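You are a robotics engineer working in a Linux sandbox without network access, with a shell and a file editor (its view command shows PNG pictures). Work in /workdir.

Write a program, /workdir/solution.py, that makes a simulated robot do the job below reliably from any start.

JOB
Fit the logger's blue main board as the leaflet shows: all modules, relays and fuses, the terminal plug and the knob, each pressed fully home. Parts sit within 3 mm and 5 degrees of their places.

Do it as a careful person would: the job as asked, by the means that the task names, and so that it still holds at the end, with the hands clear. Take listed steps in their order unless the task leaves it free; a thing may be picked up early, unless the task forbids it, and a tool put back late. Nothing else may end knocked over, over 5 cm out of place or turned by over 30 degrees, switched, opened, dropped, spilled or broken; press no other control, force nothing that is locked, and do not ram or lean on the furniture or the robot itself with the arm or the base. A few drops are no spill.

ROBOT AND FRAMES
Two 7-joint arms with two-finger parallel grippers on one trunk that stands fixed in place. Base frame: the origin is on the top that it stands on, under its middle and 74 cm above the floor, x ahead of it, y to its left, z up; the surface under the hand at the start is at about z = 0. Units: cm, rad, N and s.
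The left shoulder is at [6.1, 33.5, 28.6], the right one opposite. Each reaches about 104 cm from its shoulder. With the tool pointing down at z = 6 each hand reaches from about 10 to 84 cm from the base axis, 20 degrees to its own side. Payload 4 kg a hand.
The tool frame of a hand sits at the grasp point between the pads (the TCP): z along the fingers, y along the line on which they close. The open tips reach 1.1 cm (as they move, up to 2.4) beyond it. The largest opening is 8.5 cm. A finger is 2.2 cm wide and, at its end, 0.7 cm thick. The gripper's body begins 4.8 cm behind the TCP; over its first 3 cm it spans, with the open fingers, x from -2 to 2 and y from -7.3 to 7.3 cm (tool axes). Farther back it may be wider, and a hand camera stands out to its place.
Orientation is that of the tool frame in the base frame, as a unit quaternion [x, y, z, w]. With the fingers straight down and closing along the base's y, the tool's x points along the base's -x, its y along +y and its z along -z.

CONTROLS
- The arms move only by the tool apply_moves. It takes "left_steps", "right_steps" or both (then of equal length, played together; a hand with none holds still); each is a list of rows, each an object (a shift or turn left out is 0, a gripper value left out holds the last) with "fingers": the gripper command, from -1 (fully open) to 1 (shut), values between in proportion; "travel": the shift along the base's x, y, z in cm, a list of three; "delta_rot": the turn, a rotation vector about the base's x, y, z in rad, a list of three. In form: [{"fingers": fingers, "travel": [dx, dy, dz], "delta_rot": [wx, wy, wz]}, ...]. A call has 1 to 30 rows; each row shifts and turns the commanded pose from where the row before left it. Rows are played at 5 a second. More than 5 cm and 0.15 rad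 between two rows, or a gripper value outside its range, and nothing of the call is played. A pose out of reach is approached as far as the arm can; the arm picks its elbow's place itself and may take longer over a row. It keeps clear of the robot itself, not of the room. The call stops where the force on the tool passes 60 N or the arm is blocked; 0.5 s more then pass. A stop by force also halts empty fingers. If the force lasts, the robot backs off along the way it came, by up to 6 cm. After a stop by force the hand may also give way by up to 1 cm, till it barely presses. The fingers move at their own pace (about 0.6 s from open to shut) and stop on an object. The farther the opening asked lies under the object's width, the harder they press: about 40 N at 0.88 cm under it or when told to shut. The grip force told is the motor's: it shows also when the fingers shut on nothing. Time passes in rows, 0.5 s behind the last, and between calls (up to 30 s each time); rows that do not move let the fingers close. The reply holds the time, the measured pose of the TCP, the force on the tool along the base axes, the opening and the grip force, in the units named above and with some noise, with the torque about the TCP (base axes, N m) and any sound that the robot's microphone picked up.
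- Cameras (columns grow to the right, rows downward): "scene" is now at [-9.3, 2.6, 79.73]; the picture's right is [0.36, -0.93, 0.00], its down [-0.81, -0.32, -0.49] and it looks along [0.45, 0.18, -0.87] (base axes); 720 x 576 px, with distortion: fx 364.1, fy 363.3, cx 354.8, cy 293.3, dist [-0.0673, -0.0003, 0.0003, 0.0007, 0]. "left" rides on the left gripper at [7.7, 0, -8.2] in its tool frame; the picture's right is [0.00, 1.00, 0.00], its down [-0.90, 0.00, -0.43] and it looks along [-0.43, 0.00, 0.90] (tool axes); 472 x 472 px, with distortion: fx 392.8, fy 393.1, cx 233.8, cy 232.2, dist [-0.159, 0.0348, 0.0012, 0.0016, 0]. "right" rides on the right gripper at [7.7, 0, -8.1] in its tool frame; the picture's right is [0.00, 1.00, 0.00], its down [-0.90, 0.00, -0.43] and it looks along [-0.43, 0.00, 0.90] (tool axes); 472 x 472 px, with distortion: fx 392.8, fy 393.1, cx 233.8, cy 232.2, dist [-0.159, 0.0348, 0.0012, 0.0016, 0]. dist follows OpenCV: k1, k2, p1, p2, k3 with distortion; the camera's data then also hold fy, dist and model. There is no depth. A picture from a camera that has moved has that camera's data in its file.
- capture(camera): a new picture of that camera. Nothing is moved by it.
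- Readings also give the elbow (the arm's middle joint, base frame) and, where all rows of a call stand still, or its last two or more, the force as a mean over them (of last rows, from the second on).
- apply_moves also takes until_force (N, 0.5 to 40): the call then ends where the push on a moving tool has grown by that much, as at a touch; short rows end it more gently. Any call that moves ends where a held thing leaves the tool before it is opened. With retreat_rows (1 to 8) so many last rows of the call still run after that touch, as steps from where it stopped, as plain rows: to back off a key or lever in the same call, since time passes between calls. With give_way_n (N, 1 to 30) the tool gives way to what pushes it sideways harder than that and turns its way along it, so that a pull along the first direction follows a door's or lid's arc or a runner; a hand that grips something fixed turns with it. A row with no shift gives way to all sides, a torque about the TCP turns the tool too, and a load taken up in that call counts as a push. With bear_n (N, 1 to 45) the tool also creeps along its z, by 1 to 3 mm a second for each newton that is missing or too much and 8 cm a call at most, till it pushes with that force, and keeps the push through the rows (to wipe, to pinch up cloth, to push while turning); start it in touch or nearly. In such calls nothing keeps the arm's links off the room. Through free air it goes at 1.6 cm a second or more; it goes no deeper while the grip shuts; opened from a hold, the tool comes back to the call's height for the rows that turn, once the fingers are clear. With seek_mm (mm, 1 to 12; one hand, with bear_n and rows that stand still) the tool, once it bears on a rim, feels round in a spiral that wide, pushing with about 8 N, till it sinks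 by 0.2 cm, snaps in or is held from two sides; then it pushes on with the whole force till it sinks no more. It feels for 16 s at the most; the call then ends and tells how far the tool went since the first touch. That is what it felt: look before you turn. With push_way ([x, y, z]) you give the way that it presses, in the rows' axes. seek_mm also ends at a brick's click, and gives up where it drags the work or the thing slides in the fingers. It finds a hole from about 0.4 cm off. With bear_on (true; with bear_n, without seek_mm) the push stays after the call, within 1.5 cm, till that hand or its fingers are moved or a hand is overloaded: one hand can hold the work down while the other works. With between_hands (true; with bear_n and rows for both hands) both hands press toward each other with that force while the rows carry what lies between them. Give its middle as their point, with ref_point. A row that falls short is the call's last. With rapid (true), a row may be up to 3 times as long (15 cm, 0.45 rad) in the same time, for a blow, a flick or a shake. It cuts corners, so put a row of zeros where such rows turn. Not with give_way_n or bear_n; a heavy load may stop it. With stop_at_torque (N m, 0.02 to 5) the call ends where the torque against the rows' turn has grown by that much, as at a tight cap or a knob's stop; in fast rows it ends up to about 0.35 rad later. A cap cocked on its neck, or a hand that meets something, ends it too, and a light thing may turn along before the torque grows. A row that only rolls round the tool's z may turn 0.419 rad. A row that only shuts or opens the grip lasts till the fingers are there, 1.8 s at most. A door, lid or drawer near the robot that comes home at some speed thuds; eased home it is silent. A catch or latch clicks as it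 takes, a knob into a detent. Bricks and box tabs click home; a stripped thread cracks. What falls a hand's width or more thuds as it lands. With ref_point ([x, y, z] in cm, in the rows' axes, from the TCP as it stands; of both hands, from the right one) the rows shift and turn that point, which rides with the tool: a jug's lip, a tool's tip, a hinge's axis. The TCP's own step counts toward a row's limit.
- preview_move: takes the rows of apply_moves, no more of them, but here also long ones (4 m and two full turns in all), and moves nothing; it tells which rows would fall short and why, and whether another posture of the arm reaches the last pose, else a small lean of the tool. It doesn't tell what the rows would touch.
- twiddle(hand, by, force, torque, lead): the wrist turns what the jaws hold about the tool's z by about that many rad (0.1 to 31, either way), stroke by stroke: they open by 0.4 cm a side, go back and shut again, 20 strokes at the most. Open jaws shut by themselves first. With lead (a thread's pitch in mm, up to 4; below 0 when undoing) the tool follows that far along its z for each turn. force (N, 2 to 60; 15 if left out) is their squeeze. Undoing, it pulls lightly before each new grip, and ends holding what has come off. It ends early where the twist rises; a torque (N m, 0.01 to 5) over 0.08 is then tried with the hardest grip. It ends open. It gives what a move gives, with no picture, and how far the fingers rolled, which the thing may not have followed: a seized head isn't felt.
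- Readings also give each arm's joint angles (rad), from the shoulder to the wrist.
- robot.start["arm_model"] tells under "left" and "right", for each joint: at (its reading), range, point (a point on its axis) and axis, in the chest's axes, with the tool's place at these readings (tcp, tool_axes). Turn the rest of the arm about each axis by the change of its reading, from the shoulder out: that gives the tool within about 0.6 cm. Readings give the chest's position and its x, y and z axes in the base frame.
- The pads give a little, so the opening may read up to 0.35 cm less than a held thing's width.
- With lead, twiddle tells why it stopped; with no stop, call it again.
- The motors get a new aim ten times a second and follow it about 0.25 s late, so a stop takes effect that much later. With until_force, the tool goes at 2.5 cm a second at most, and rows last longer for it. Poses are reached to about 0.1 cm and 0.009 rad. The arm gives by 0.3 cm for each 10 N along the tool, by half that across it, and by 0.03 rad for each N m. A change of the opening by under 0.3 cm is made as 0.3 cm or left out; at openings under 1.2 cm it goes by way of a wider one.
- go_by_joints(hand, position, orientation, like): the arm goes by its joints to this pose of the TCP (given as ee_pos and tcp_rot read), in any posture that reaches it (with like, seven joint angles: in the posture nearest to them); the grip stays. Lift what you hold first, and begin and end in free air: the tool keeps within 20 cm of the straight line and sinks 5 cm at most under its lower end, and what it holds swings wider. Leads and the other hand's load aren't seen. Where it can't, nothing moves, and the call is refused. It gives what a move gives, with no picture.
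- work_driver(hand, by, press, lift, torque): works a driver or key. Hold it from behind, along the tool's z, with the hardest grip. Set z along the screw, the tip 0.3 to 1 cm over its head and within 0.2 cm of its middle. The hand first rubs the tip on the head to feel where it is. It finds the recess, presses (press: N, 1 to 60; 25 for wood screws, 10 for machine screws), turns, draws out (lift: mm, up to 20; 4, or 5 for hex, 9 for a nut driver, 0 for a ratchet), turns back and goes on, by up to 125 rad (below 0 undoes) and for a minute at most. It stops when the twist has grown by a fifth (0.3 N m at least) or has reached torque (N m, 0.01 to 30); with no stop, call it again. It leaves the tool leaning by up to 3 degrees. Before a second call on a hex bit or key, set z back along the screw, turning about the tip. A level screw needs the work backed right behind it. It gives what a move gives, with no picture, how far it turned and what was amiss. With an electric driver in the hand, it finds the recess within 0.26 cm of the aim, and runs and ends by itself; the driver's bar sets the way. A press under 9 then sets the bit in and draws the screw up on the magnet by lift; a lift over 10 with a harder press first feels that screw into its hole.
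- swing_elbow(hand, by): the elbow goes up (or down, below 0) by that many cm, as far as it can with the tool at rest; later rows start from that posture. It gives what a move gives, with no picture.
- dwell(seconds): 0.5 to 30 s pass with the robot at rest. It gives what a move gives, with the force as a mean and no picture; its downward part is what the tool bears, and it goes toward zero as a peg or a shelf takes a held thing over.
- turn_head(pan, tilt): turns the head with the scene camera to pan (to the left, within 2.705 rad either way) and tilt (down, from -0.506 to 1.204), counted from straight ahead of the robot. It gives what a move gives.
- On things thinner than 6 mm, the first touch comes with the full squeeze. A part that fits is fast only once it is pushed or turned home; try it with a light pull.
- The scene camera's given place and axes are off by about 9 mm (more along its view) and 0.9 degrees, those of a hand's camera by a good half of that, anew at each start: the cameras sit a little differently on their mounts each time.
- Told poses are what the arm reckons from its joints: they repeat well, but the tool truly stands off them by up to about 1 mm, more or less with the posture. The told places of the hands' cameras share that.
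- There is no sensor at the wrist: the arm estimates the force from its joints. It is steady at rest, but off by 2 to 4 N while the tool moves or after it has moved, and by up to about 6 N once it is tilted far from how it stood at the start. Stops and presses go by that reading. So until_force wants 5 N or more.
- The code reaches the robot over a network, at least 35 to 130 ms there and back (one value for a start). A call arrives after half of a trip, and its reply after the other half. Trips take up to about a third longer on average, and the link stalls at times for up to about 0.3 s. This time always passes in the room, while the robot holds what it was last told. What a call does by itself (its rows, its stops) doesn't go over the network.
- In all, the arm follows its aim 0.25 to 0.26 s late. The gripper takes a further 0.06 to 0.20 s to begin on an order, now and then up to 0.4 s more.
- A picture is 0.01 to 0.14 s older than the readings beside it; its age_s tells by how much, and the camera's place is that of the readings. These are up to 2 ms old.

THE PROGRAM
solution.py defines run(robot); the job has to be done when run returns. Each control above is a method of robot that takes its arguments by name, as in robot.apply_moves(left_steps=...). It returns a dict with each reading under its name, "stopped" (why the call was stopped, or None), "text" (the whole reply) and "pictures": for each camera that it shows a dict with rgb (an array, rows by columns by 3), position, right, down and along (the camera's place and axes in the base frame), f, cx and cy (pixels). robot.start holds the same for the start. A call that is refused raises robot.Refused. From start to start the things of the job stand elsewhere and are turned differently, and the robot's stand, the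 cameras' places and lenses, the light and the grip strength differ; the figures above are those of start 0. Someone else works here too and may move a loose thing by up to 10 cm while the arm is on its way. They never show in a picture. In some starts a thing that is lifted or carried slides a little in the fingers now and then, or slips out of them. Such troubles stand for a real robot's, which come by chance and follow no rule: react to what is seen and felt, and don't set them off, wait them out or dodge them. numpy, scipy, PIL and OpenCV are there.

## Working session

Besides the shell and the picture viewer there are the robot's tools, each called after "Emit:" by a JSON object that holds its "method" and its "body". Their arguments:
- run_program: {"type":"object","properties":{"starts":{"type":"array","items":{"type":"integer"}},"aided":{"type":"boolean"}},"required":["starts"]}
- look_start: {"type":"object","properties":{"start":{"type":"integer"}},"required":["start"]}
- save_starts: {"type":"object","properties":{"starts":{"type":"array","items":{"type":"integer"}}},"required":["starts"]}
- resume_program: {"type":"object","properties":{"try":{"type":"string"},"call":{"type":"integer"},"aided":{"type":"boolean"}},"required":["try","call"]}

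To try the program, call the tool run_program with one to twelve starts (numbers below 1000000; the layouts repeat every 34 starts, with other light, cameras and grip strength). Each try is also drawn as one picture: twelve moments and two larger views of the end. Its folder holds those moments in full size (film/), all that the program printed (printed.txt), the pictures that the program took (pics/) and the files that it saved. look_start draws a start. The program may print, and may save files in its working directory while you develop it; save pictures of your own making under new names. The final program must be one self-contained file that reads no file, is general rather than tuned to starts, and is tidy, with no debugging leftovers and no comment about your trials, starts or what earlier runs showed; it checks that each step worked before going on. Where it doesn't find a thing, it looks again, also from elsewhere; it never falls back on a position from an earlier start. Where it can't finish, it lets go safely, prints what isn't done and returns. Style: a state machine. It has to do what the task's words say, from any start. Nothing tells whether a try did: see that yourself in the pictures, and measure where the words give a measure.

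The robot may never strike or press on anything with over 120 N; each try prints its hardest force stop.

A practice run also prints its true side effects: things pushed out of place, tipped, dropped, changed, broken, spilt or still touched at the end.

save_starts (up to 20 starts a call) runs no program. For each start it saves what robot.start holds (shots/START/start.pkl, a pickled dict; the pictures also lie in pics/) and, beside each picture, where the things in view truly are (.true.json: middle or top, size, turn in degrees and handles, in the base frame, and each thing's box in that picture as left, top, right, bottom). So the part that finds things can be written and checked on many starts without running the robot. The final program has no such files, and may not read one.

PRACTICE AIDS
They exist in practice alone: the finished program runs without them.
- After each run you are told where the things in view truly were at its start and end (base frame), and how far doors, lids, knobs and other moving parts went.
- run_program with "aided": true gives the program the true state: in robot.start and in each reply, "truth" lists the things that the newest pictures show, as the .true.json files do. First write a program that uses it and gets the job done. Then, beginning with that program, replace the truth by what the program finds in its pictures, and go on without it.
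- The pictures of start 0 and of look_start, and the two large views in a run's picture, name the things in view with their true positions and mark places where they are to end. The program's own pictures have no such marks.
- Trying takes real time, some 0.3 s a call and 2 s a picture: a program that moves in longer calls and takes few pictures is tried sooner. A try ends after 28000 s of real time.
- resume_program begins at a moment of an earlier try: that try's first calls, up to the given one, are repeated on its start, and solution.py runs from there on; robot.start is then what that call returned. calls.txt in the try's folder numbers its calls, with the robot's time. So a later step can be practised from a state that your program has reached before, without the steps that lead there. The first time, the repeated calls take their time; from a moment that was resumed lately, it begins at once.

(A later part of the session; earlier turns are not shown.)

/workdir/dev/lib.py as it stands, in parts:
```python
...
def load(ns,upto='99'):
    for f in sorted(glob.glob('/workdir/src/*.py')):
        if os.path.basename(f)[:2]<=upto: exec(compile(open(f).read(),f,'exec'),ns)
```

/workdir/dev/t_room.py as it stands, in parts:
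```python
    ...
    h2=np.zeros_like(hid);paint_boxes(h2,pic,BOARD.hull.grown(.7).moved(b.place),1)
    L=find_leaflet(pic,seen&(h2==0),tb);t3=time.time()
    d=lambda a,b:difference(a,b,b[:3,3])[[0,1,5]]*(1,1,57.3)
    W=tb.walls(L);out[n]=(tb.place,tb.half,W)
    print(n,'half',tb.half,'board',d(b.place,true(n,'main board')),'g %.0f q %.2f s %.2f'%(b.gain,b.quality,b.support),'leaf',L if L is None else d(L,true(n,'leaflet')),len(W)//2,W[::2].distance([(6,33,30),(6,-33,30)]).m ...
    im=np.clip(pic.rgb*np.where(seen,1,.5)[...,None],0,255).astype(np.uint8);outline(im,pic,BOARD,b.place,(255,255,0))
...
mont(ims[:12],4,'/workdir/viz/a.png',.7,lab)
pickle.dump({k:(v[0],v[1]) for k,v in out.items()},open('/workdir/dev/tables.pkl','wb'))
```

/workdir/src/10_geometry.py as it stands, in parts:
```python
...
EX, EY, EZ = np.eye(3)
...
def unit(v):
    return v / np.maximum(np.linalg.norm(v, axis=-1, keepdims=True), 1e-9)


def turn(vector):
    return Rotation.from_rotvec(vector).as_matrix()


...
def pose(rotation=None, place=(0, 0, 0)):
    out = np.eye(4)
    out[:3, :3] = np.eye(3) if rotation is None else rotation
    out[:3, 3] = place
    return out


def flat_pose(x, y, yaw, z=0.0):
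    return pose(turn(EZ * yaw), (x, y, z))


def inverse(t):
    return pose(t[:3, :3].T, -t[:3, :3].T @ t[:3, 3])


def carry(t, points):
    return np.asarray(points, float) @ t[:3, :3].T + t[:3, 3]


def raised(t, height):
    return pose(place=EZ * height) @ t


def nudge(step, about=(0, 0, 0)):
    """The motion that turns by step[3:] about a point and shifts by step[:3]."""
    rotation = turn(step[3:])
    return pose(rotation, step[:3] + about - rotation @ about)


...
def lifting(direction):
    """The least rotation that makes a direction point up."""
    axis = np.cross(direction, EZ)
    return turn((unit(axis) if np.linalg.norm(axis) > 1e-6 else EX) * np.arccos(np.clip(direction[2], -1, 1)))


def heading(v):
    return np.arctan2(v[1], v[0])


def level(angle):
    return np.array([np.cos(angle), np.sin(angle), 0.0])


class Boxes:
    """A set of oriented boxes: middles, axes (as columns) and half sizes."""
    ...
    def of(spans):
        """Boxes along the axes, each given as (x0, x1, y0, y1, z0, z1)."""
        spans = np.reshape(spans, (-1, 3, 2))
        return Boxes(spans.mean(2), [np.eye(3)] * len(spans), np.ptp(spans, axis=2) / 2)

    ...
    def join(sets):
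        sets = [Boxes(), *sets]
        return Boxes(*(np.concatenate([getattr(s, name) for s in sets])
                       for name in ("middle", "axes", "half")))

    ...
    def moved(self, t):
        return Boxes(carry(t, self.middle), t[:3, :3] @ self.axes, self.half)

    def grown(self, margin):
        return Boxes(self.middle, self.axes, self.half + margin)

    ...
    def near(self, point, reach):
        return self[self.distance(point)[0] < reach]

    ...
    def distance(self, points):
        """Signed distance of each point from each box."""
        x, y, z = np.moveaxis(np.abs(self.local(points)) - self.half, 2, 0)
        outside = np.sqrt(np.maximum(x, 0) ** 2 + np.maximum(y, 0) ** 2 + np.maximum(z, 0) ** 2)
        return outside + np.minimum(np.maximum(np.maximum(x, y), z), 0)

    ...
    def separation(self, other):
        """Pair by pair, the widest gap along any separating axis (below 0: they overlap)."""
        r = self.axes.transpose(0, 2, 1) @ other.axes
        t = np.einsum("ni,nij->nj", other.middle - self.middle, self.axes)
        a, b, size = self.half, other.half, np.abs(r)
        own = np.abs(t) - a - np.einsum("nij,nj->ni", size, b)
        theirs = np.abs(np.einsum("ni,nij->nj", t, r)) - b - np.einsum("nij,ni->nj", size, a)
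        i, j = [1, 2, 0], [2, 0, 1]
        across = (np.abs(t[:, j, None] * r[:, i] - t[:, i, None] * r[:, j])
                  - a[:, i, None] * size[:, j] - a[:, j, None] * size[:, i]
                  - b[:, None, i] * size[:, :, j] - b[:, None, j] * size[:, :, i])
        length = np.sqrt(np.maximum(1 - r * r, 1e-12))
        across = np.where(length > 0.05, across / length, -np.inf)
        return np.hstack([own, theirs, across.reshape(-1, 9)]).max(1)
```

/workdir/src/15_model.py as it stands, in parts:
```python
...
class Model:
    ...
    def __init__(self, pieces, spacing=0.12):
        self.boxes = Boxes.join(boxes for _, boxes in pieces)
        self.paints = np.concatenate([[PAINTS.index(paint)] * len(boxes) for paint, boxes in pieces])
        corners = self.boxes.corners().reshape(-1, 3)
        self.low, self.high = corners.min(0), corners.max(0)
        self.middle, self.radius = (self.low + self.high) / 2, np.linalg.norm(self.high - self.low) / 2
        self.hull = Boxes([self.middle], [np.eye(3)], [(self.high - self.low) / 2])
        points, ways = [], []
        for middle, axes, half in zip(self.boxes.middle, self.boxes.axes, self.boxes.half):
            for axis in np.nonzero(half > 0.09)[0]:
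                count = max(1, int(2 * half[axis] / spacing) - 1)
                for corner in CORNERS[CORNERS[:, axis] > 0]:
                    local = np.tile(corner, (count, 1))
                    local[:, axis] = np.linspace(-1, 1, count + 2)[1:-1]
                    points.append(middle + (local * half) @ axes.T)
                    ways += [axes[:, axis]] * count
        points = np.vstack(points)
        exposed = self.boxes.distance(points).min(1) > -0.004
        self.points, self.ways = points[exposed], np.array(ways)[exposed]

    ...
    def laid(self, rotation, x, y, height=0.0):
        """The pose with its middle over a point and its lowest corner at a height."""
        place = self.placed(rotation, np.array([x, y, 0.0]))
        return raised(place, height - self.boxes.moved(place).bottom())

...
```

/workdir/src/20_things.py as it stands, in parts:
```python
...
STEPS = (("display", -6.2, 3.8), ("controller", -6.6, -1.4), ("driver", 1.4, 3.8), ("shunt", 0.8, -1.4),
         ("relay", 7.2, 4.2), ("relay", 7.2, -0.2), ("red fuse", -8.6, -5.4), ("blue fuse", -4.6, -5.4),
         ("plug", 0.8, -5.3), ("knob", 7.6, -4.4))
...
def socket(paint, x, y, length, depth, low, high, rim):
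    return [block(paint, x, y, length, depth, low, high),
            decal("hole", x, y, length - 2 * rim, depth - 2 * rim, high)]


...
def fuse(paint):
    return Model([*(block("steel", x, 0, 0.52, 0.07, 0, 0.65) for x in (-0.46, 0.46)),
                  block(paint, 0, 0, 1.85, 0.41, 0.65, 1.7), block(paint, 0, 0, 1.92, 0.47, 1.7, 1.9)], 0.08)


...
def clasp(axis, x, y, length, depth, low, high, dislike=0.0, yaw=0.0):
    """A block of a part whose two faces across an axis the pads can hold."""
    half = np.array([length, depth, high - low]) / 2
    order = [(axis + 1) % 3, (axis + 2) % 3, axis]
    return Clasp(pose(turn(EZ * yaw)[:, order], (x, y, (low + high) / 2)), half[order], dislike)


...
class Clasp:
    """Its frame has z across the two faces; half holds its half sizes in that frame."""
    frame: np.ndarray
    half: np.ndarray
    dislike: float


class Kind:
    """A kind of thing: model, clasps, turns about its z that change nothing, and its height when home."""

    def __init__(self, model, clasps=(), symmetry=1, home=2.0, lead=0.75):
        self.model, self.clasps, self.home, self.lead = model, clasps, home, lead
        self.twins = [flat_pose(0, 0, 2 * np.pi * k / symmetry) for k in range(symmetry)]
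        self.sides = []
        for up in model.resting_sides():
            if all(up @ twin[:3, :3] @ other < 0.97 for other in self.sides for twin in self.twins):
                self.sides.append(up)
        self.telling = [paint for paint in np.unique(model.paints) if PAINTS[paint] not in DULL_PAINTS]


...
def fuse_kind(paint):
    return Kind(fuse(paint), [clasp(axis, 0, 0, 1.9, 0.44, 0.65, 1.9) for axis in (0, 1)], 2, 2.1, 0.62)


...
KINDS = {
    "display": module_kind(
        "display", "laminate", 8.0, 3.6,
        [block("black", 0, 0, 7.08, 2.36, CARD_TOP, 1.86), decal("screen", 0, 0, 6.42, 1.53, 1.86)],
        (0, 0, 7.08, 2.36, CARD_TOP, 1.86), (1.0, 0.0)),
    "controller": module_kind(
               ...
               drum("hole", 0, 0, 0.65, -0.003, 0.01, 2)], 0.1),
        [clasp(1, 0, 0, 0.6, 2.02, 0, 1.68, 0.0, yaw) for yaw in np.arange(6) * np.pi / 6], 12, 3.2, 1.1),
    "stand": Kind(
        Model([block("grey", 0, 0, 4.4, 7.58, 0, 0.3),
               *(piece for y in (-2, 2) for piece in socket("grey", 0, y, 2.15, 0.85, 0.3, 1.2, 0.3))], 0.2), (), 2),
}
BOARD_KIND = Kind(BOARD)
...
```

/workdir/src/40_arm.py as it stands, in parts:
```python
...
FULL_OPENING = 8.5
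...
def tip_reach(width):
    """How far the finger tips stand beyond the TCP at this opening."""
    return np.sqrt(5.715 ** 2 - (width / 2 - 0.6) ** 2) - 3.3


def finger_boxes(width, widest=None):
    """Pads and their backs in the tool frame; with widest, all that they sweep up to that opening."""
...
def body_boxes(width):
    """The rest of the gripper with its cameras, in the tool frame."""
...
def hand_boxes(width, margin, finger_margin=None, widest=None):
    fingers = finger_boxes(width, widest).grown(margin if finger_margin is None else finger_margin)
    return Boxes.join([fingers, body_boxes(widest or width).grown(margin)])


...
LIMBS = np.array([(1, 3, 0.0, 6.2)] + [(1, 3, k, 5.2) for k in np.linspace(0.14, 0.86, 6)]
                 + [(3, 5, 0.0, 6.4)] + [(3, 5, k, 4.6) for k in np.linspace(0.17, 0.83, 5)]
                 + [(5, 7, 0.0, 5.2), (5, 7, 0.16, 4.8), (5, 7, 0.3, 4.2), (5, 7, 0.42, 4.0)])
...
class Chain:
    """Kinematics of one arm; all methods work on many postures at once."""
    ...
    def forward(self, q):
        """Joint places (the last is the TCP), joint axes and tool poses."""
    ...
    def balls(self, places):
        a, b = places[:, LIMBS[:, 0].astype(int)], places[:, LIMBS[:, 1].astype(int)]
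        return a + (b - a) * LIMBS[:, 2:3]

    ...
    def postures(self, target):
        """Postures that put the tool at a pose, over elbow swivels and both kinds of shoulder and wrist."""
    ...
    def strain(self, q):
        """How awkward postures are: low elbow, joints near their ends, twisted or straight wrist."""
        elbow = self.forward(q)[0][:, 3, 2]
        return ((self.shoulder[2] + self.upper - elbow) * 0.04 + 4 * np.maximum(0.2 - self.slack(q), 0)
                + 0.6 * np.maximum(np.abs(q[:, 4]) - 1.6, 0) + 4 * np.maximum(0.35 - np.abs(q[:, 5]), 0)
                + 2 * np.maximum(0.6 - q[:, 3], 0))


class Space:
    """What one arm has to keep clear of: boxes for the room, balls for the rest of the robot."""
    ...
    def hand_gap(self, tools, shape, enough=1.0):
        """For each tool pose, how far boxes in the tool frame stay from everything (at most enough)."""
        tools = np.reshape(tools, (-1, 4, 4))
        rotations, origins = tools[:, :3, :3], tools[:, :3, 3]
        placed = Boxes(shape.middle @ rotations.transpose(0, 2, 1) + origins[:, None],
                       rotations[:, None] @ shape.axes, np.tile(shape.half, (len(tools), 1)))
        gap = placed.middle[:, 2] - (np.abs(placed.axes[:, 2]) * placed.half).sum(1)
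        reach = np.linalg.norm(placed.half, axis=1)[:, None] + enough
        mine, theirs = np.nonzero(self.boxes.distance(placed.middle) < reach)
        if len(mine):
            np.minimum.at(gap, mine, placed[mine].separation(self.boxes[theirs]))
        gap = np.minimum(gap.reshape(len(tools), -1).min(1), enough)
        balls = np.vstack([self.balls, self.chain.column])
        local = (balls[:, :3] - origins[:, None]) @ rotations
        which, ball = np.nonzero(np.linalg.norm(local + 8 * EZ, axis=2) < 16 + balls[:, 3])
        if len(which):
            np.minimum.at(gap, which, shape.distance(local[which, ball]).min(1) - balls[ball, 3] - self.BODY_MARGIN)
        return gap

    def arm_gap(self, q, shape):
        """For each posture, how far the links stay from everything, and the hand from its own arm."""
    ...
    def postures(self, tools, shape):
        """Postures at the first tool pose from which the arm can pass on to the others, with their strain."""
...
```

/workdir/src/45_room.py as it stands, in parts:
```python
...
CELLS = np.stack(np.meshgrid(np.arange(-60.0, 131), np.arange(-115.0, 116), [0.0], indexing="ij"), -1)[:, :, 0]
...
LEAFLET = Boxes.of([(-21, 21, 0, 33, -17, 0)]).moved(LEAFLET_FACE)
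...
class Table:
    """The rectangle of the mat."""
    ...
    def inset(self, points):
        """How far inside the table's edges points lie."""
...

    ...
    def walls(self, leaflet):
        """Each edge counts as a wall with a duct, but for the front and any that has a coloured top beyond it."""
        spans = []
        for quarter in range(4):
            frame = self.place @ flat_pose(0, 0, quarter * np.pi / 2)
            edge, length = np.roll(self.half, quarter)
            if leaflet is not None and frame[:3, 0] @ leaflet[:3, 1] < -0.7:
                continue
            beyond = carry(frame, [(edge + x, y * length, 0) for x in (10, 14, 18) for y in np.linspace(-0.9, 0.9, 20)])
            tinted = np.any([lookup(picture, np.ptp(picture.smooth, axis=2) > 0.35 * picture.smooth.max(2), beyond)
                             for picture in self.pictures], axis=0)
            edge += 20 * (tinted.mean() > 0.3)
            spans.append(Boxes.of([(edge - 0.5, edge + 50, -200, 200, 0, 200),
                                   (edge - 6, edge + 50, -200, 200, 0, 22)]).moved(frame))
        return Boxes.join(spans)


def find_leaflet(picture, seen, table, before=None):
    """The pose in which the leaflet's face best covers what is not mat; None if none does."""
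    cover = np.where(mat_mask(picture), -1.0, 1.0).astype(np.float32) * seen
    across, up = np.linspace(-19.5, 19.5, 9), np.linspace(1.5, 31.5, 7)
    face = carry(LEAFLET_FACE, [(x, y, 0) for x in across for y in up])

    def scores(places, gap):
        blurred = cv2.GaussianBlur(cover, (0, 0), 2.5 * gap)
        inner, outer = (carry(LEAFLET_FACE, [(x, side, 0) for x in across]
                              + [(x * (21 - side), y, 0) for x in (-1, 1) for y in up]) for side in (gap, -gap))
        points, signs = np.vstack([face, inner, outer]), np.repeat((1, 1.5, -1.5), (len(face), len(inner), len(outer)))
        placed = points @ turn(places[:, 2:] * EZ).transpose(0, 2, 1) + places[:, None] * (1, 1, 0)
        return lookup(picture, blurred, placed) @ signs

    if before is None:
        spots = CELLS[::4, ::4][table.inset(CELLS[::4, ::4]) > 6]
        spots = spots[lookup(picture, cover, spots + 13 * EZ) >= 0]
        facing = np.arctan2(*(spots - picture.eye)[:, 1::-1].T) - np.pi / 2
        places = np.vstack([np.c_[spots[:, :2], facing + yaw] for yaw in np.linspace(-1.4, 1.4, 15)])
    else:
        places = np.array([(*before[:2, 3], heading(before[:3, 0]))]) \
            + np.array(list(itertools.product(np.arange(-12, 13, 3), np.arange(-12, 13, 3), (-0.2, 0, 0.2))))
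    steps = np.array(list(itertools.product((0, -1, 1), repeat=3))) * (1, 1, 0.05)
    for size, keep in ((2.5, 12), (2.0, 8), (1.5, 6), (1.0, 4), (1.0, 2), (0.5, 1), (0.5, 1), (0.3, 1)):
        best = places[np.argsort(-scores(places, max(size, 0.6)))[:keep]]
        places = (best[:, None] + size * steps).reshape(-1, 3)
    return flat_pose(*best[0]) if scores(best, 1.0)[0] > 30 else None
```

```bash
cd /workdir; python3 - <<'E'
import re
def sub(f,a,b):
    s=open(f).read();assert s.count(a)==1,(f,a,s.count(a));open(f,'w').write(s.replace(a,b))
sub('src/45_room.py','''        """Each edge counts as a wall with a duct, but for the front and any that has a coloured top beyond it."""
        spans = []''','''        """Each edge counts as a wall, but for the front; a coloured top beyond an edge puts its wall farther off."""
        spans = []''')
sub('src/45_room.py','''            spans.append(Boxes.of([(edge - 0.5, edge + 50, -200, 200, 0, 200),
                                   (edge - 6, edge + 50, -200, 200, 0, 22)]).moved(frame))''','''            spans.append(Boxes.of([(edge - 0.5, edge + 50, -200, 200, 0, 200)]).moved(frame))''')
sub('src/45_room.py','''def find_leaflet(picture, seen, table, before=None):
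    """The pose in which the leaflet's face best covers what is not mat; None if none does."""''','''def find_leaflet(picture, seen, table, board, before=None):
    """The pose, facing the board, in which the leaflet best covers what is not mat; None if none does."""''')
sub('src/45_room.py','''        facing = np.arctan2(*(spots - picture.eye)[:, 1::-1].T) - np.pi / 2
        places = np.vstack([np.c_[spots[:, :2], facing + yaw] for yaw in np.linspace(-1.4, 1.4, 15)])
    else:
        places = np.array([(*before[:2, 3], heading(before[:3, 0]))]) \\
            + np.array(list(itertools.product(np.arange(-12, 13, 3), np.arange(-12, 13, 3), (-0.2, 0, 0.2))))
''','''        facing = heading((spots - board[:3, 3]).T) - np.pi / 2
        places = np.vstack([np.c_[spots[:, :2], facing + yaw] for yaw in np.linspace(-1.2, 1.2, 13)])
    else:
        old = np.array([(*before[:2, 3], heading(before[:3, 0]))])
        places = old + list(itertools.product(np.arange(-12, 13, 3), np.arange(-12, 13, 3), (-0.2, 0, 0.2)))
''')
sub('src/45_room.py','''    return flat_pose(*best[0]) if scores(best, 1.0)[0] > 30 else None''','''    needed = 30 if before is None else max(30, scores(old, 1.0)[0] + 20)
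    return flat_pose(*best[0]) if scores(best, 1.0)[0] > needed else before''')
sub('src/45_room.py','''best covers what is not mat; None if none does."""''','''best covers what is not mat; else the pose before."""''')
sub('src/15_model.py','''        self.hull = Boxes([self.middle], [np.eye(3)], [(self.high - self.low) / 2])
''','''        self.hull = Boxes([self.middle], [np.eye(3)], [(self.high - self.low) / 2])
        self.solid = self.boxes[self.boxes.half.min(1) > 0.02]
''')
sub('src/10_geometry.py','''        return np.hstack([own, theirs, across.reshape(-1, 9)]).max(1)
''','''        return np.hstack([own, theirs, across.reshape(-1, 9)]).max(1)

    def clearance(self, poses, shape, enough=1.0):
        """For each pose of another set of boxes, how far it stays from these (at most enough)."""
        rotations, origins = poses[:, :3, :3], poses[:, :3, 3]
        placed = Boxes(shape.middle @ rotations.transpose(0, 2, 1) + origins[:, None],
                       rotations[:, None] @ shape.axes, np.tile(shape.half, (len(poses), 1)))
        gap = np.full(len(placed), float(enough))
        theirs, mine = np.nonzero(self.distance(placed.middle) < np.linalg.norm(placed.half, axis=1)[:, None] + enough)
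        if len(mine):
            np.minimum.at(gap, theirs, placed[theirs].separation(self[mine]))
        return gap.reshape(len(poses), -1).min(1)
''')
sub('src/40_arm.py','''        placed = Boxes(shape.middle @ rotations.transpose(0, 2, 1) + origins[:, None],
                       rotations[:, None] @ shape.axes, np.tile(shape.half, (len(tools), 1)))
        gap = placed.middle[:, 2] - (np.abs(placed.axes[:, 2]) * placed.half).sum(1)
        reach = np.linalg.norm(placed.half, axis=1)[:, None] + enough
        mine, theirs = np.nonzero(self.boxes.distance(placed.middle) < reach)
        if len(mine):
            np.minimum.at(gap, mine, placed[mine].separation(self.boxes[theirs]))
        gap = np.minimum(gap.reshape(len(tools), -1).min(1), enough)
''','''        gap = self.boxes.clearance(tools, shape, enough)
''')
sub('src/20_things.py','''    """A kind of thing: model, clasps, turns about its z that change nothing, and its height when home."""

    def __init__(self, model, clasps=(), symmetry=1, home=2.0, lead=0.75):
        self.model, self.clasps, self.home, self.lead = model, clasps, home, lead
''','''    """A kind of thing. Twins are the turns that change nothing, the double is one that is easily mistaken.

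    Its origin is at the height home when it is fitted, and lead above that when it first meets its socket.
    The margin is what the fingers keep from everything else while they hold it.
    """

    def __init__(self, model, clasps=(), symmetry=1, double=EZ, home=2.0, lead=0.7, margin=0.17):
        self.model, self.clasps, self.home, self.lead, self.margin = model, clasps, home, lead, margin
        self.double = None if double is None else nudge(np.r_[0, 0, 0, double * np.pi], model.middle)
''')
sub('src/20_things.py','''    return Kind(fuse(paint), [clasp(axis, 0, 0, 1.9, 0.44, 0.65, 1.9) for axis in (0, 1)], 2, 2.1, 0.62)''',
'''    return Kind(fuse(paint), [clasp(axis, 0, 0, 1.9, 0.44, 0.65, 1.9) for axis in (0, 1)],
                symmetry=2, double=None, home=2.1, lead=0.6, margin=0.06)''')
sub('src/20_things.py','''for yaw in np.arange(6) * np.pi / 6], 12, 3.2, 1.1),''','''for yaw in np.arange(6) * np.pi / 6],
        symmetry=12, double=EX, home=3.2, lead=1.1),''')
sub('src/20_things.py','''0.3, 1.2, 0.3))], 0.2), (), 2),''','''0.3, 1.2, 0.3))], 0.2),
        symmetry=2, double=None),''')
sub('dev/t_room.py','seen&(h2==0),tb)','seen&(h2==0),tb,b.place)')
sub('dev/t_room.py','len(W)//2,W[::2]','len(W),W')
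sub('dev/t_room.py','(v[0],v[1])','(v[0],v[1],(v[2].middle,v[2].axes,v[2].half))')
E
cat > src/55_plan.py <<'E'
# ---------------------------------------------------------------------------- planning grips and transfers

GAPE = 1.0          # how much wider than a part the fingers open
STANDOFF = 5.5      # the hand comes and goes straight from this far above a part
STEEPEST = 1.15     # the farthest that the tool leans from straight down
HANDLING = 2.0      # the cost of setting a part down on the way
CAMERA_LINE = unit(np.array([-7.7, 0, 9.5]))


@dataclass(eq=False)
class Station:
    """A pose in which a part rests: on the "table", in the "stand" or on the "board"."""
    place: np.ndarray
    where: str = "table"
    cost: float = 0.0


@dataclass
class Move:
    """One arm takes a part to a station; grip is the tool's pose in the part's frame."""
    hand: str
    grip: np.ndarray
    width: float
    postures: tuple
    end: Station
    cost: float
    key: tuple


@lru_cache(None)
def approaches(kind):
    """Each way to come at a kind: the clasps, and the tool poses with the tips at their middles."""
    clasps, tools = [], []
    for clasp_, angle, side in itertools.product(kind.clasps, np.radians(np.arange(0, 360, 5)), (1, -1)):
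        along = level(angle)
        rotation = np.array([np.cross(side * EZ, along), side * EZ, along]).T
        clasps.append(clasp_)
        tools.append(clasp_.frame @ pose(rotation, -along * tip_reach(clasp_.width)))
    return clasps, np.array(tools)


class Planner:
    """Chooses arm, grip and stations for one part; spaces hold everything but that part."""

    def __init__(self, kind, spaces, postures, table, banned=()):
        self.kind, self.spaces, self.now, self.table, self.banned = kind, spaces, postures, table, banned
        self.boxes = next(iter(spaces.values())).boxes
        self.clasps, self.tools = approaches(kind)
        self.awkward, self.reach = lru_cache(None)(self._awkward), lru_cache(None)(self._reach)

    def _awkward(self, station):
        """The cost of each approach at a station (inf where the hand can't be there)."""
        tools = station.place @ self.tools
        lean, roll = np.arccos(np.clip(-tools[:, 2, 2], -1, 1)), np.abs(tools[:, 2, 1])
        cost = 0.9 * lean ** 2 + 0.4 * lean + 3 * roll + 0.5 * np.array([clasp_.dislike for clasp_ in self.clasps])
        if station.where != "table":
            cost += 0.8 * lean + 0.5 * np.abs(np.arccos(np.clip(-tools[:, 2, :3] @ CAMERA_LINE, -1, 1)) - 0.7)
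        cost[(lean > STEEPEST) | (roll > 0.65)] = np.inf
        open_ = np.nonzero(np.isfinite(cost))[0]
        gaps = self.boxes.near(station.place[:3, 3], 25).clearance(tools[open_], body_boxes(3.0), 1.5) if len(open_) else 0
        cost[open_] += np.where(gaps > -0.4, 0.25 * (1.5 - gaps), np.inf)
        return cost

    def _reach(self, station, index, hand):
        """Postures above a station from which an arm can make an approach, with their strain."""
        tool, space = station.place @ self.tools[index], self.spaces[hand]
        if space.hand_gap(tool, body_boxes(3.0))[0] < -0.4:
            return np.empty((0, 7)), np.empty(0)
        return space.postures([raised(tool, STANDOFF), tool], hand_boxes(3.0, 0.3))

    def pads(self, index, stations):
        """Slides the pads over a clasp as far as the surroundings allow: the best grip and its cost."""
        clasp_, tool, margin = self.clasps[index], self.tools[index], self.kind.margin
        middle = clasp_.frame[:3, 3]
        around = Boxes.join([self.kind.model.solid.grown(-0.04)]
                            + [self.boxes.moved(inverse(station.place)).near(middle, 7) for station in stations])
        fingers = finger_boxes(clasp_.width + 2 * margin, clasp_.width + GAPE).grown(margin)
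        steps = np.linspace(-0.96, 0.96, 25)
        face = carry(clasp_.frame, np.array(list(itertools.product(steps, steps, [0]))) * clasp_.half)
        across, along = ((face - middle) @ tool[:3, :3])[:, [0, 2]].T
        shifts = np.linspace(-1.2, 1.2, 17)

        def grips(depths):
            out = np.tile(tool, (len(shifts), 1, 1))
            out[:, :3, 3] += np.outer(shifts, tool[:3, 0]) + np.outer(depths, tool[:3, 2])
            return out

        clear, blocked = np.full(len(shifts), along.min()), np.full(len(shifts), min(along.max(), 2.6 + along.min()))
        for _ in range(7):
            depths = (clear + blocked) / 2
            free = around.clearance(grips(depths), fingers, 0.01) > 0
            clear, blocked = np.where(free, depths, clear), np.where(free, blocked, depths)
        covered = (np.abs(across - shifts[:, None]) < 1.1) & (along < clear[:, None])
        area = covered.mean(1) * 4 * clasp_.half[0] * clasp_.half[1]
        centres = covered @ face / np.maximum(covered.sum(1), 1)[:, None]
        off_axis = np.abs((centres * (1, 1, 0)) @ np.cross(EZ, tool[:3, 1]))
        cost = 0.6 / np.sqrt(area + 1e-6) + 0.6 * off_axis + 0.1 * np.abs(shifts)
        best = cost.argmin()
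        return (grips(clear)[best], cost[best]) if area[best] > 0.06 else (None, np.inf)

    def passage(self, hand, tool, width):
        """Whether the open hand can go straight down to a tool pose."""
        above = [raised(tool, height) for height in (0, 0.4, 1, 2, 3.5, STANDOFF)]
        return self.spaces[hand].hand_gap(above, hand_boxes(width, 0.3, 0.02, width + GAPE)).min() > 0

    def transfer(self, start, end, limit=np.inf):
        """The cheapest move between two stations that costs less than the limit, or None."""
        best, costs = None, self.awkward(start) + self.awkward(end) + end.cost
        for index in np.argsort(costs)[:90]:
            if costs[index] + 1.2 >= limit or (best and costs[index] > costs.min() + 1.5 + 0.2 * best.cost):
                break
            grip, width = None, self.clasps[index].width
            for hand in self.spaces:
                if (hand, index) in self.banned or not all(len(self.reach(s, index, hand)[0]) for s in (start, end)):
                    continue
                (first, first_strain), (last, last_strain) = (self.reach(s, index, hand) for s in (start, end))
                pairs = (np.abs(first[:, None] - last) @ (0.2, 0.2, 0.2, 0.1, 0.2, 0.25, 0.08) + last_strain
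                         + (first_strain + 0.15 * np.abs(first - self.now[hand]).max(1))[:, None])
                if costs[index] + pairs.min() + 0.2 >= limit:
                    continue
                if grip is None:
                    grip, grip_cost = self.pads(index, (start, end))
                if grip is None:
                    break
                cost = costs[index] + pairs.min() + grip_cost
                if cost < limit and all(self.passage(hand, s.place @ grip, width) for s in (start, end)):
                    a, b = np.unravel_index(pairs.argmin(), pairs.shape)
                    best, limit = Move(hand, grip, width, (first[a], last[b]), end, cost, (hand, index)), cost
        return best

    def cheapest(self, start, ends, limit=np.inf):
        best = None
        for end in ends:
            best = self.transfer(start, end, best.cost if best else limit) or best
        return best

    def free_spots(self, start, goal, count):
        """Roomy points of the table, not far off the way between two points, with their costs."""
        spots = CELLS[::2, ::2][self.table.inset(CELLS[::2, ::2]) > 12]
        room = self.boxes[1:].distance(spots + 0.3 * EZ).min(1) - self.kind.model.radius
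        tall = next(iter(self.spaces.values())).large.distance(spots + 5 * EZ).min(1)
        bases = np.array([np.linalg.norm((spots - space.chain.shoulder)[:, :2], axis=1)
                          for space in self.spaces.values()])
        cost = (0.012 * (np.linalg.norm(spots - start, axis=1) + np.linalg.norm(spots - goal, axis=1))
                + 0.15 * np.maximum(7 - room, 0) + 0.04 * np.maximum(18 - tall, 0)
                + 0.015 * np.maximum(np.abs(bases - 48) - 12, 0).sum(0) + 0.05 * np.maximum(22 - bases.min(0), 0)
                + 0.05 * np.maximum(22 - np.linalg.norm(spots, axis=1), 0))
        cost[(room < 3) | (bases.min(0) < 13) | (np.linalg.norm(spots, axis=1) < 14)] = np.inf
        cost -= cost.min()
        for _ in range(count):
            best = cost.argmin()
            if np.isfinite(cost[best]):
                yield spots[best], cost[best]
                cost = np.where(np.linalg.norm(spots - spots[best], axis=1) < 11, np.inf, cost)

    def on_table(self, spots, ups):
        """Stations on the table, spot by spot."""
        return [[Station(self.kind.model.laid(turn(EZ * yaw) @ lifting(up), *spot[:2]), "table", cost + 1 - up[2])
                 for up in ups for yaw in np.arange(8) * np.pi / 4] for spot, cost in spots]

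    def detour(self, start, groups, onward, limit):
        """The first of two moves by way of a station, and the cost of both; groups are tried until one serves."""
        best = None
        for group in groups:
            firsts = [self.transfer(start, station, limit - HANDLING - 2) for station in group]
            for first in sorted(filter(None, firsts), key=lambda move: move.cost)[:4]:
                rest = onward(first.end, limit - HANDLING - first.cost)
                if first.cost + HANDLING + rest < limit:
                    best, limit = first, first.cost + HANDLING + rest
            if best:
                break
        return best, limit

    def plan(self, start, goals, slots=()):
        """The next move toward one of the goals: straight there, or to a station on the way; else None."""
        spots = list(self.free_spots(start.place[:3, 3], goals[0].place[:3, 3], 6))
        upright = [slots] if slots else self.on_table(spots, [up for up in self.kind.sides if up[2] > 0.99])

        def straight(station, limit):
            move = self.cheapest(station, goals, limit)
            return move.cost if move else np.inf

        def within_two(station, limit):
            least = min(straight(station, limit), limit)
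            least = self.detour(station, upright[:2], straight, least)[1]
            return least if least < limit else np.inf

        best = self.cheapest(start, goals)
        limit = best.cost if best else np.inf
        for groups, onward in ((upright, straight), (self.on_table(spots, self.kind.sides), within_two)):
            if limit > (2 * HANDLING + 3 if onward is straight else 16):
                move, limit = self.detour(start, groups[:2] if best else groups, onward, limit)
                best = move or best
        return best
E
python3 - <<'E'
def sub(f,a,b):
    s=open(f).read();assert s.count(a)==1,(f,a,s.count(a));open(f,'w').write(s.replace(a,b))
sub('/workdir/src/20_things.py','''    dislike: float


class Kind''','''    dislike: float

    @property
    def width(self):
        return 2 * self.half[2]


class Kind''')
E
cat > src/50_world.py <<'E'
# ---------------------------------------------------------------------------- what is where

TABLE_TOP = Boxes.of([(-200, 200, -200, 200, -20, 0)])
STAND_SLOTS = [flat_pose(0, y, 0, 0.6) for y in (-2, 2)]


@dataclass(eq=False)
class Thing:
    """A thing at a place; checked once close views have told how it lies and which way round."""
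    kind: Kind
    place: np.ndarray
    checked: bool = False

    @property
    def middle(self):
        return carry(self.place, self.kind.model.middle)

    @property
    def solid(self):
        return self.kind.model.solid.moved(self.place)


class World:
    def __init__(self):
        self.table = self.leaflet = self.board = None
        self.walls, self.loose, self.fitted = Boxes(), [], set()

    def seat(self, step):
        name, x, y = STEPS[step]
        return self.board @ flat_pose(x, y, 0, KINDS[name].home)

    def assembly(self):
        """The board and what is fitted on it."""
        board = [] if self.board is None else [Thing(BOARD_KIND, self.board)]
        return board + [Thing(KINDS[STEPS[step][0]], self.seat(step)) for step in sorted(self.fitted)]

    def things(self, without=None):
        return self.assembly() + [thing for thing in self.loose if thing is not without]

    def leaflet_box(self, margin):
        return Boxes() if self.leaflet is None else LEAFLET.moved(self.leaflet).grown(margin)

    def obstacles(self, without=None):
        return Boxes.join([TABLE_TOP, self.walls, self.leaflet_box(1.0),
                           *(thing.solid for thing in self.things(without))])

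    def goals(self, step):
        return [Station(self.seat(step) @ twin, "board") for twin in KINDS[STEPS[step][0]].twins]

    def slots(self, kind):
        """Where a fuse can stand upright."""
        stands = [thing for thing in self.loose if thing.kind is KINDS["stand"] and kind in FUSES]
        return [Station(stand.place @ slot @ twin, "stand")
                for stand in stands[-1:] for slot in STAND_SLOTS for twin in kind.twins]
E
cat >> src/20_things.py <<'E'
FUSES = (KINDS["red fuse"], KINDS["blue fuse"])
E
cat >> src/40_arm.py <<'E'


def arm_balls(chain, q):
    """Balls that cover a whole arm with its hand."""
    places, _, tools = chain.forward(q)
    return np.vstack([np.c_[chain.balls(places)[0], LIMBS[:, 3]], chain.column,
                      [(*carry(tools[0], (2, 0, -10)), 10.5), (*carry(tools[0], (0, 0, -2)), 7.0)]])


def parked(space):
    """A posture high up and out of the other arm's way, or None."""
    chain = space.chain
    q = np.array([(swing, lean, 0, bend, 0, 1.5, 0) for swing in np.linspace(-1.2, 1.2, 13)
                  for lean in (0.12, 0.3) for bend in (0.5, 0.8)])
    tools, shape = chain.forward(q)[2], hand_boxes(FULL_OPENING, 3.0)
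    outward = (tools[:, 1, 3] - chain.shoulder[1]) * np.sign(chain.shoulder[1])
    cost = np.abs(outward - 25) + 30 * q[:, 1] - 5 * q[:, 3] + 10 * np.maximum(2 - space.arm_gap(q, shape), 0)
    good = space.free(q, shape)
    return q[good][cost[good].argmin()] if good.any() else None
E
cat > dev/t_plan.py <<'E'
import sys,pickle,time;sys.path.insert(0,'/workdir/dev')
import lib;lib.load(globals(),'59')
np.set_printoptions(precision=1,suppress=True,linewidth=170)
ALL=pickle.load(open('/workdir/dev/allt.pkl','rb'));TB=pickle.load(open('/workdir/dev/tables.pkl','rb'))
NAMES={'display module':'display','controller module':'controller','red driver module':'driver','purple shunt module':'shunt','orange relay':'relay','red blade fuse':'red fuse','blue blade fuse':'blue fuse','green terminal plug':'plug','silver knob':'knob','fuse stand':'stand'}
def setup(n):
    s=pickle.load(open('/workdir/shots/%d/start.pkl'%n,'rb'));w=World();w.table=Table.__new__(Table);w.table.place,w.table.half=TB[n][:2];w.walls=Boxes(*TB[n][2])
    for t in ALL[n]:
        F=flat_pose(*t['centre'][:2],np.radians(t['yaw']))
        if 'leaflet' in t['name']: w.leaflet=F
        elif 'board' in t['name']: w.board=F
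        else:
            k=KINDS[NAMES[t['name']]];w.loose.append(Thing(k,k.model.laid(F[:3,:3]@turn(EX*np.radians(t['tilt'])),*t['centre'][:2])))
    C={h:Chain(s['arm_model'][h],np.array(s['chest position'])) for h in('left','right')}
    P={h:parked(Space(C[h],w.obstacles(),np.empty((0,4)))) for h in C}
    return w,C,P
O={'left':'right','right':'left'}
def solve(w,C,P,th,step):
    out=[];t0=time.time()
    for k in range(5):
        sp={h:Space(C[h],w.obstacles(th),arm_balls(C[O[h]],P[O[h]])) for h in C}
        m=Planner(th.kind,sp,P,w.table).plan(Station(th.place),w.goals(step),w.slots(th.kind))
        if m is None: out.append('FAIL');break
        a,b=th.place@m.grip,m.end.place@m.grip;tl=lambda T:'%d%s'%(np.degrees(np.arccos(np.clip(-T[2,2],-1,1)))+.5,'' if abs(T[2,0])<.05 else 'h' if T[2,0]>0 else 'l')
        out.append('%s%s>%s%s%s:%.1f'%(m.hand[0].upper(),tl(a),tl(b),m.end.where[0],'' if m.end.place[2,2]>.9 else '_',m.cost));th.place=m.end.place
        if m.end.where=='board': break
    else: out.append('FAIL loop')
    return ' '.join(out)+(' (%.0fs)'%(time.time()-t0) if time.time()-t0>5 else '')
if __name__=='__main__':
  for n in eval(sys.argv[1]):
    w,C,P=setup(n);line=[]
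    for step,(name,x,y) in enumerate(STEPS):
        c=[t for t in w.loose if t.kind is KINDS[name]]
        if c: line.append(name[:4]+' '+solve(w,C,P,c[0],step));w.loose.remove(c[0])
        w.fitted.add(step)
    print(n,[P[h][[0,1,3]] for h in P],' | '.join(line),flush=True)
E
export OMP_NUM_THREADS=1 OPENBLAS_NUM_THREADS=1
python3 dev/t_room.py "range(34)" | awk '{print}' | grep -E "^(0|9|31) "; time python3 dev/t_plan.py "[4,1]"
```

```text
0 half [71.2 41.1] board [ 1.75  0.23 -0.75] g 778 q 0.84 s 0.73 leaf [ 1.4  -0.3  -1.35] 3 [50.62  4.68] 0.3 2.5 0.2
9 half [41.1  70.65] board [ 0.59  0.18 -0.47] g 791 q 0.84 s 0.82 leaf [-0.3   0.   -0.24] 3 [29.99  7.79] 0.1 2.5 0.2
31 half [40.5 69. ] board [-1.01  1.76  0.82] g 784 q 0.83 s 0.67 leaf [-0.2   2.2   0.01] 3 [31.  6.] 0.1 2.6 0.2
4 [array([-0.6,  0.1,  0.8]), array([-0.6,  0.1,  0.8])] disp L0>0b:1.8 | cont L0>0b:1.8 | driv R0>0b:1.8 | shun L0>0b:2.2 | rela R60h>30lb:6.1 | rela L0>0t_:3.0 R50h>40lb:5.9 (7s) | red  R53h>35lb:6.6 | blue R43l>45hb:7.1 | plug L35l>55ht:5.3 L0>0b:1.8 | knob R5l>5lb:1.7 (17s)
1 [array([-0.4,  0.1,  0.8]), array([-0.6,  0.1,  0.8])] disp R0>0b:2.7 | cont R0>0b:2.2 | driv R5h>5hb:2.4 | shun L15h>15hb:3.6 | rela R45l>45hb:6.3 | rela R45l>45hb:6.0 | red  L23l>65hs:7.6 R0>0b:2.2 | blue R7l>7lt_:4.3 L43l>45hb:7.1 | plug L5l>5lt_:3.4 R50h>40lt:4.9 L0>0b:1.3 (9s) | knob L0>0b:2.0 (14s)
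real	1m4.406s
user	1m4.129s
sys	0m0.236s
```

```bash
cd /workdir; cat > dev/sub.py <<'E'
def sub(f,a,b):
    f='/workdir/'+f;s=open(f).read();assert s.count(a)==1,(f,a,s.count(a));open(f,'w').write(s.replace(a,b))
E
python3 - <<'E'
import sys;sys.path.insert(0,'/workdir/dev')
from sub import sub
sub('src/55_plan.py','''        for end in ends:
            best = self.transfer(start, end, best.cost if best else limit) or best
''','''        for end in ends:
            if not best or best.cost > EASY:
                best = self.transfer(start, end, best.cost if best else limit) or best
''')
sub('src/55_plan.py','''CAMERA_LINE =''','''EASY = 3.0          # a move that costs less isn't worth improving
CAMERA_LINE =''')
E
export OMP_NUM_THREADS=1 OPENBLAS_NUM_THREADS=1
(timeout 570 python3 dev/t_plan.py "range(0,34,2)" > /tmp/p0.txt 2>&1 & timeout 570 python3 dev/t_plan.py "range(1,34,2)" > /tmp/p1.txt 2>&1; wait); sort -n /tmp/p0.txt /tmp/p1.txt | sed 's/\[array.*\])\]//'
```

```text
0  disp L0>0b:1.7 | cont L0>0b:1.6 | driv L0>0b:1.4 | shun R20l>20lt:3.5 L0>0b:1.9 (7s) | rela L60h>30lb:6.0 | rela R30l>60ht:5.7 L5l>5lb:1.7 | red  L33h>55lb:8.0 | blue L23l>65hb:7.6 | plug R40l>50ht:4.5 L15l>15lb:2.3 (6s) | knob R5l>5lb:2.9
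1  disp R0>0b:2.7 | cont R0>0b:2.2 | driv R5h>5hb:2.4 | shun L15h>15hb:3.6 | rela R45l>45hb:6.3 | rela R45l>45hb:6.0 | red  L23l>65hs:7.7 R0>0b:2.4 | blue R7l>7lt_:4.3 L43l>45hb:7.1 | plug L5l>5lt_:3.4 R50h>40lt:4.9 L0>0b:1.3 (11s) | knob L0>0b:2.2
2  disp R0>0b:2.0 | cont R5l>5lb:3.4 | driv L0>0b:1.6 | shun R0>0b:2.6 | rela L40l>50hb:6.2 | rela R60h>30lb:5.7 | red  L43l>45hb:6.4 | blue L43h>45lb:7.8 | knob L0>0b:2.8
3  disp R0>0b:2.1 | cont R0>0b:1.9 | driv L0>0b:1.7 | shun L5l>5lb:2.7 | rela R60h>30lb:5.7 | rela L30l>60ht:6.0 L0>0b:1.6 | red  R48h>40lb:6.8 | blue L43l>45hb:6.7 | plug R40l>50ht:4.6 R5l>5lb:1.5 | knob L0>0b:2.3
4  disp L0>0b:1.8 | cont L0>0b:1.8 | driv R0>0b:1.8 | shun L0>0b:2.2 | rela R60h>30lb:6.1 | rela L0>0t_:3.0 R50h>40lb:5.9 (9s) | red  R53h>35lb:6.6 | blue R43l>45hb:7.1 | plug L35l>55ht:5.3 L0>0b:1.8 | knob R5l>5lb:1.7
5  disp R0>0b:2.2 | cont L0>0b:2.3 | driv R25l>25lb:5.5 | shun L0>0b:2.0 | rela R40l>50hb:5.3 | rela L15l>15lt_:5.4 R40l>50hb:5.9 | red  L58h>30lb:7.2 | blue R43l>45hb:7.3 | plug R60h>30lb:6.0 | knob R5l>5lb:1.9
6  disp R10l>10lb:3.7 | cont R5h>5hb:2.5 | driv R0>0b:1.9 | shun R0>0b:1.7 | rela R25l>25lt_:3.9 R45l>45ht:4.1 R5l>5lb:1.6 (15s) | rela L40l>50ht:4.4 L0>0b:1.9 (6s) | red  L53h>35lb:7.3 | blue L43l>45hb:6.8 | plug L5h>5ht_:3.3 R60h>30lb:6.6 (8s) | knob R0>0b:1.8
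7  disp R0>0b:1.8 | cont L5l>5lb:2.0 | driv R0>0b:1.6 | shun R0>0b:1.6 | rela L15l>15lt_:5.3 R50h>40lb:5.5 (9s) | rela L55h>35lb:6.2 | red  L28l>60hs:7.1 R5h>5hb:2.7 | blue L53h>35lb:6.6 | plug R45h>45lt:4.7 R5l>5lb:2.2 (6s) | knob R5l>5lb:2.0
8  disp R0>0b:2.1 | cont R0>0b:2.0 | shun L55h>46lt_:8.6 L46l>55hb:7.7 (28s) | rela R45l>45ht:4.5 L0>0b:1.5 | rela R40l>50ht:4.5 L0>0b:1.4 | red  L43l>45hb:7.0 | blue R23l>65hb:7.6 | plug R45l>45ht:5.0 L0>0b:1.4 | knob L5h>5hb:3.0
9  disp L25h>25hb:4.6 | cont R0>0b:3.0 | driv L0>0b:1.8 | shun R0>0b:2.2 | rela R35l>55hb:5.6 | rela R0>0t_:2.3 R45l>45hb:6.0 (5s) | red  L2>2t_:3.9 L53h>35lb:7.2 (6s) | blue L53h>35lb:6.7 | plug R0>0t_:2.4 L60h>30lb:6.6 (8s) | knob R5l>5lb:3.0
10  disp L0>0b:1.8 | cont L5l>5lb:2.2 | driv L15l>15lb:3.2 | shun R10l>10lb:3.7 | rela R25l>25lt_:4.0 R50h>40lb:5.4 (6s) | rela R30l>60ht:5.1 R20l>20lb:2.8 | red  L7l>7lt_:3.2 L43l>45hb:7.1 | blue FAIL | plug R60h>30lb:6.7 | knob L5h>5hb:3.0 (6s)
11  disp R0>0b:2.0 | cont L0>0b:2.0 | driv R0>0b:2.7 | shun L0>0b:2.0 | rela R45l>45ht:4.2 R15l>15lb:2.3 | red  R58h>30lb:7.7 | blue L28l>60hs:6.8 R0>0b:2.1 | plug R20l>20lt_:3.3 L60h>30lb:6.5 (7s) | knob L0>0b:2.4
12  disp L0>0b:1.5 | cont R0>0b:2.5 | driv L0>0b:2.1 | shun R5l>5lb:2.0 | rela L45l>45ht:4.5 R0>0b:1.5 | rela R20l>20lt_:3.1 R55h>35lb:6.7 (10s) | red  R11h>3lt_:5.2 R53h>35lb:6.8 | blue R43h>45lb:7.1 | plug L0>0t_:3.1 R60h>30lb:6.4 (9s) | knob L0>0b:2.1
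13  disp L0>0b:1.6 | cont R0>0b:2.5 | driv L0>0b:2.3 | shun L5l>5lb:2.9 | rela L45h>45lb:6.3 | rela L25l>65ht:7.7 R0>0b:1.2 | red  L53h>35lb:7.2 | plug R60h>30lb:6.5 | knob R10l>10lb:2.6
14  disp R0>0b:1.6 | cont R10l>10lb:2.3 | driv L5l>5lb:3.0 | shun R15l>15lb:2.5 | rela R40h>50lt:5.3 R5h>5hb:1.7 | red  R43h>45lb:7.9 | blue L53h>35lb:6.7 | plug L25l>65ht:6.4 L5l>5lb:1.9 | knob R15l>15lb:2.7
15  disp L0>0b:2.0 | cont L0>0b:2.1 | driv L5l>5lb:3.1 | shun R15l>15lb:3.0 | rela R50h>40lb:5.6 | rela R30l>60ht:5.0 L0>0b:2.5 (7s) | red  R7l>7lt_:3.5 L33l>55hb:6.7 | blue R43l>45hb:7.1 | plug R60h>30lb:6.2 | knob R15l>15lb:3.2
16  disp R0>0b:1.7 | cont L15l>15lb:3.7 | driv L5l>5lb:3.6 | shun R0>0b:3.1 | rela R55h>35lb:5.5 | rela R45l>45hb:5.9 | red  L3l>3lt_:3.4 R48h>40lb:6.8 | blue L43l>45hb:6.9 | plug L30l>60ht:5.3 L0>0b:1.6 | knob R15l>15lb:2.9
17  disp L0>0b:2.0 | cont L0>0b:2.0 | driv R0>0b:2.2 | shun R10l>10lb:2.4 | rela R25l>25lt_:3.6 R60h>30lb:6.0 | rela L45h>45lt:5.8 R15l>15lb:2.4 | red  L48h>40lb:6.6 | blue R7l>7lt_:3.4 L33l>55hb:6.7 | plug R60h>30lb:6.5 | knob R15l>15lb:2.9
18  disp R0>0b:2.0 | cont R10h>10hb:3.3 | driv L5l>5lb:2.9 | shun R0>0b:1.9 | rela L35l>55ht:5.3 L0>0b:2.1 | rela R60h>30lb:6.0 | red  L43l>45hb:6.5 | blue L43h>45lb:7.3 | plug L60h>30lb:6.3 | knob L0>0b:2.1
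19  disp L0>0b:1.6 | cont R5l>5lb:4.2 | driv L0>0b:2.4 | shun R0>0b:1.9 | rela L30l>60ht:6.2 R0>0b:1.5 | rela R60h>30lb:6.7 | red  L23l>65hb:7.4 | plug R60h>30lb:6.8 | knob L15l>15lb:3.4
20  disp L0>0b:2.1 | cont R0>0b:2.4 | driv L0>0b:1.8 | shun L0>0b:1.6 | rela L15l>15lt_:3.6 R50h>40lb:5.6 (5s) | rela R50h>40lb:6.2 | red  L28l>60hs:7.4 R5h>5hb:2.8 | blue L2>2t_:2.9 L43l>45hb:6.8 (5s) | plug L35l>55ht:4.8 R5l>5lb:1.7 | knob L10l>10lb:2.7
21  disp R0>0b:1.9 | cont L0>0b:1.8 | shun R5l>5lb:2.4 | rela R60h>30lb:6.5 | rela R65h>25lb:6.9 | red  R48h>40lb:6.6 | blue R53h>35lb:6.4 | plug R30l>30lt_:4.0 R60h>30lb:6.4 (6s) | knob R15l>15lb:3.0
22  disp R0>0b:2.4 | cont L0>0b:1.6 | driv R0>0b:1.7 | shun L5l>5lb:2.6 | rela R55h>35lb:5.7 | rela R65h>25lb:7.1 | red  R48h>40lb:6.6 | blue L38h>50lb:8.8 | plug L20l>20lt_:5.9 L60h>30lb:6.5 | knob L15l>15lb:2.7
23  disp L20l>20lb:3.5 | driv R0>0b:2.4 | shun R0>0b:2.8 | rela L55h>35lb:5.6 | rela L45h>45lb:6.8 | red  L22l>22lt_:5.1 L53h>35lb:6.9 | blue L48h>40lb:6.5 | plug L40l>50ht:4.5 R5l>5lb:2.4 (7s) | knob R15l>15lb:2.9
24  cont L10l>10lb:2.7 | driv R10l>10lb:2.9 | shun R10l>10lb:2.4 | rela R40h>50lb:6.0 | rela L0>0t_:3.1 R60h>30lb:5.7 (6s) | red  R33h>55lb:8.0 | blue R2>2t_:4.2 L48h>40lb:6.9 | plug R60h>30lb:6.4 | knob R0>0b:1.7
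25  disp R5l>5lb:2.3 | cont R0>0b:2.6 | driv L0>0b:1.8 | shun L10h>10hb:3.4 | rela L50h>40lt:4.2 L0>0b:1.9 | rela R60h>30lb:6.1 | red  L28l>60hs:6.8 L15l>15lb:2.5 | blue L58h>30lb:7.2 | plug L60h>30lb:6.3 | knob R5l>5lb:1.9
26  disp L0>0b:2.6 | cont L0>0b:1.6 | driv R10l>10lb:2.3 | shun R0>0b:1.7 | rela R0>0t_:2.5 R45l>45hb:5.9 (6s) | rela R35l>55hb:7.5 | red  R33l>55hb:6.7 | blue L38l>50hb:6.6 | plug R20l>20lt_:3.4 R60h>30lb:6.4 (8s) | knob L10l>10lb:2.7
27  disp R0>0b:2.6 | cont R15l>15lb:4.6 | driv R0>0b:1.7 | shun L0>0b:2.1 | rela R50h>40lb:5.7 | rela L25l>65ht:5.9 L0>0b:1.8 | red  L13l>13lt_:3.8 L48h>40lb:6.6 (5s) | blue R38l>50hb:6.8 | plug R40l>50ht:4.7 L0>0b:1.7 | knob L0>0b:1.9
28  disp L0>0b:2.0 | cont R0>0b:2.3 | driv L0>0b:2.1 | shun L0>0b:2.0 | rela R35l>55hb:5.7 | rela R50h>40lb:5.9 | red  R53h>35lb:6.4 | blue R43l>45hb:7.5 | plug R40l>50ht:4.8 L0>0b:1.7 | knob R15l>15lb:2.6
29  disp L0>0b:1.8 | cont L0>0b:1.8 | driv R0>0b:1.5 | shun R0>0b:1.8 | rela R60h>30lb:5.7 | rela R40l>50hb:6.8 | red  L43h>45lb:7.5 | blue L53h>35lb:6.6 | plug R60h>30lb:6.4 | knob R5l>5lb:2.0
30  disp R0>0b:1.9 | cont R10l>10lb:3.5 | shun L0>0b:1.9 | rela R50h>40lb:6.2 | rela R30l>30lt_:4.5 R55h>35lb:5.8 (6s) | red  R2>2t_:3.2 L43l>45hb:7.0 (6s) | blue R48h>40lb:6.9 | plug R60h>30lb:6.1 | knob R15l>15lb:2.8
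31  disp R10h>10hb:3.4 | cont R0>0b:2.6 | driv L5l>5lb:2.0 | shun R0>0b:2.2 | rela R0>0t_:2.6 L45l>45hb:5.3 | rela R15l>15lt_:5.1 L45l>45hb:5.6 (7s) | red  L2>2t_:3.8 R48h>40lb:7.0 | blue L53h>35lb:6.6 | plug L60h>30lb:7.0 | knob L0>0b:1.6
32  disp R0>0b:2.0 | cont L0>0b:1.7 | driv L0>0b:1.7 | shun L0>0b:2.0 | rela L55h>35lb:7.0 | rela R60h>30lb:5.7 | red  L53h>35lb:6.6 | blue R17l>17lt_:4.9 L53h>35lb:6.7 | plug L50h>40lt:4.6 L0>0b:1.9 | knob R0>0b:1.6
33  disp L0>0b:1.7 | cont R10l>10lt:2.4 L5l>5lb:2.1 | driv L15l>15lb:3.1 | shun R5l>5lb:2.7 | rela R65h>25lb:7.4 | rela R15l>15lt_:3.5 L45l>45hb:6.0 (6s) | red  L48l>40hb:6.9 | blue L43h>45lb:7.8 | plug R60h>30lb:6.7 | knob R10l>10lb:2.0
```

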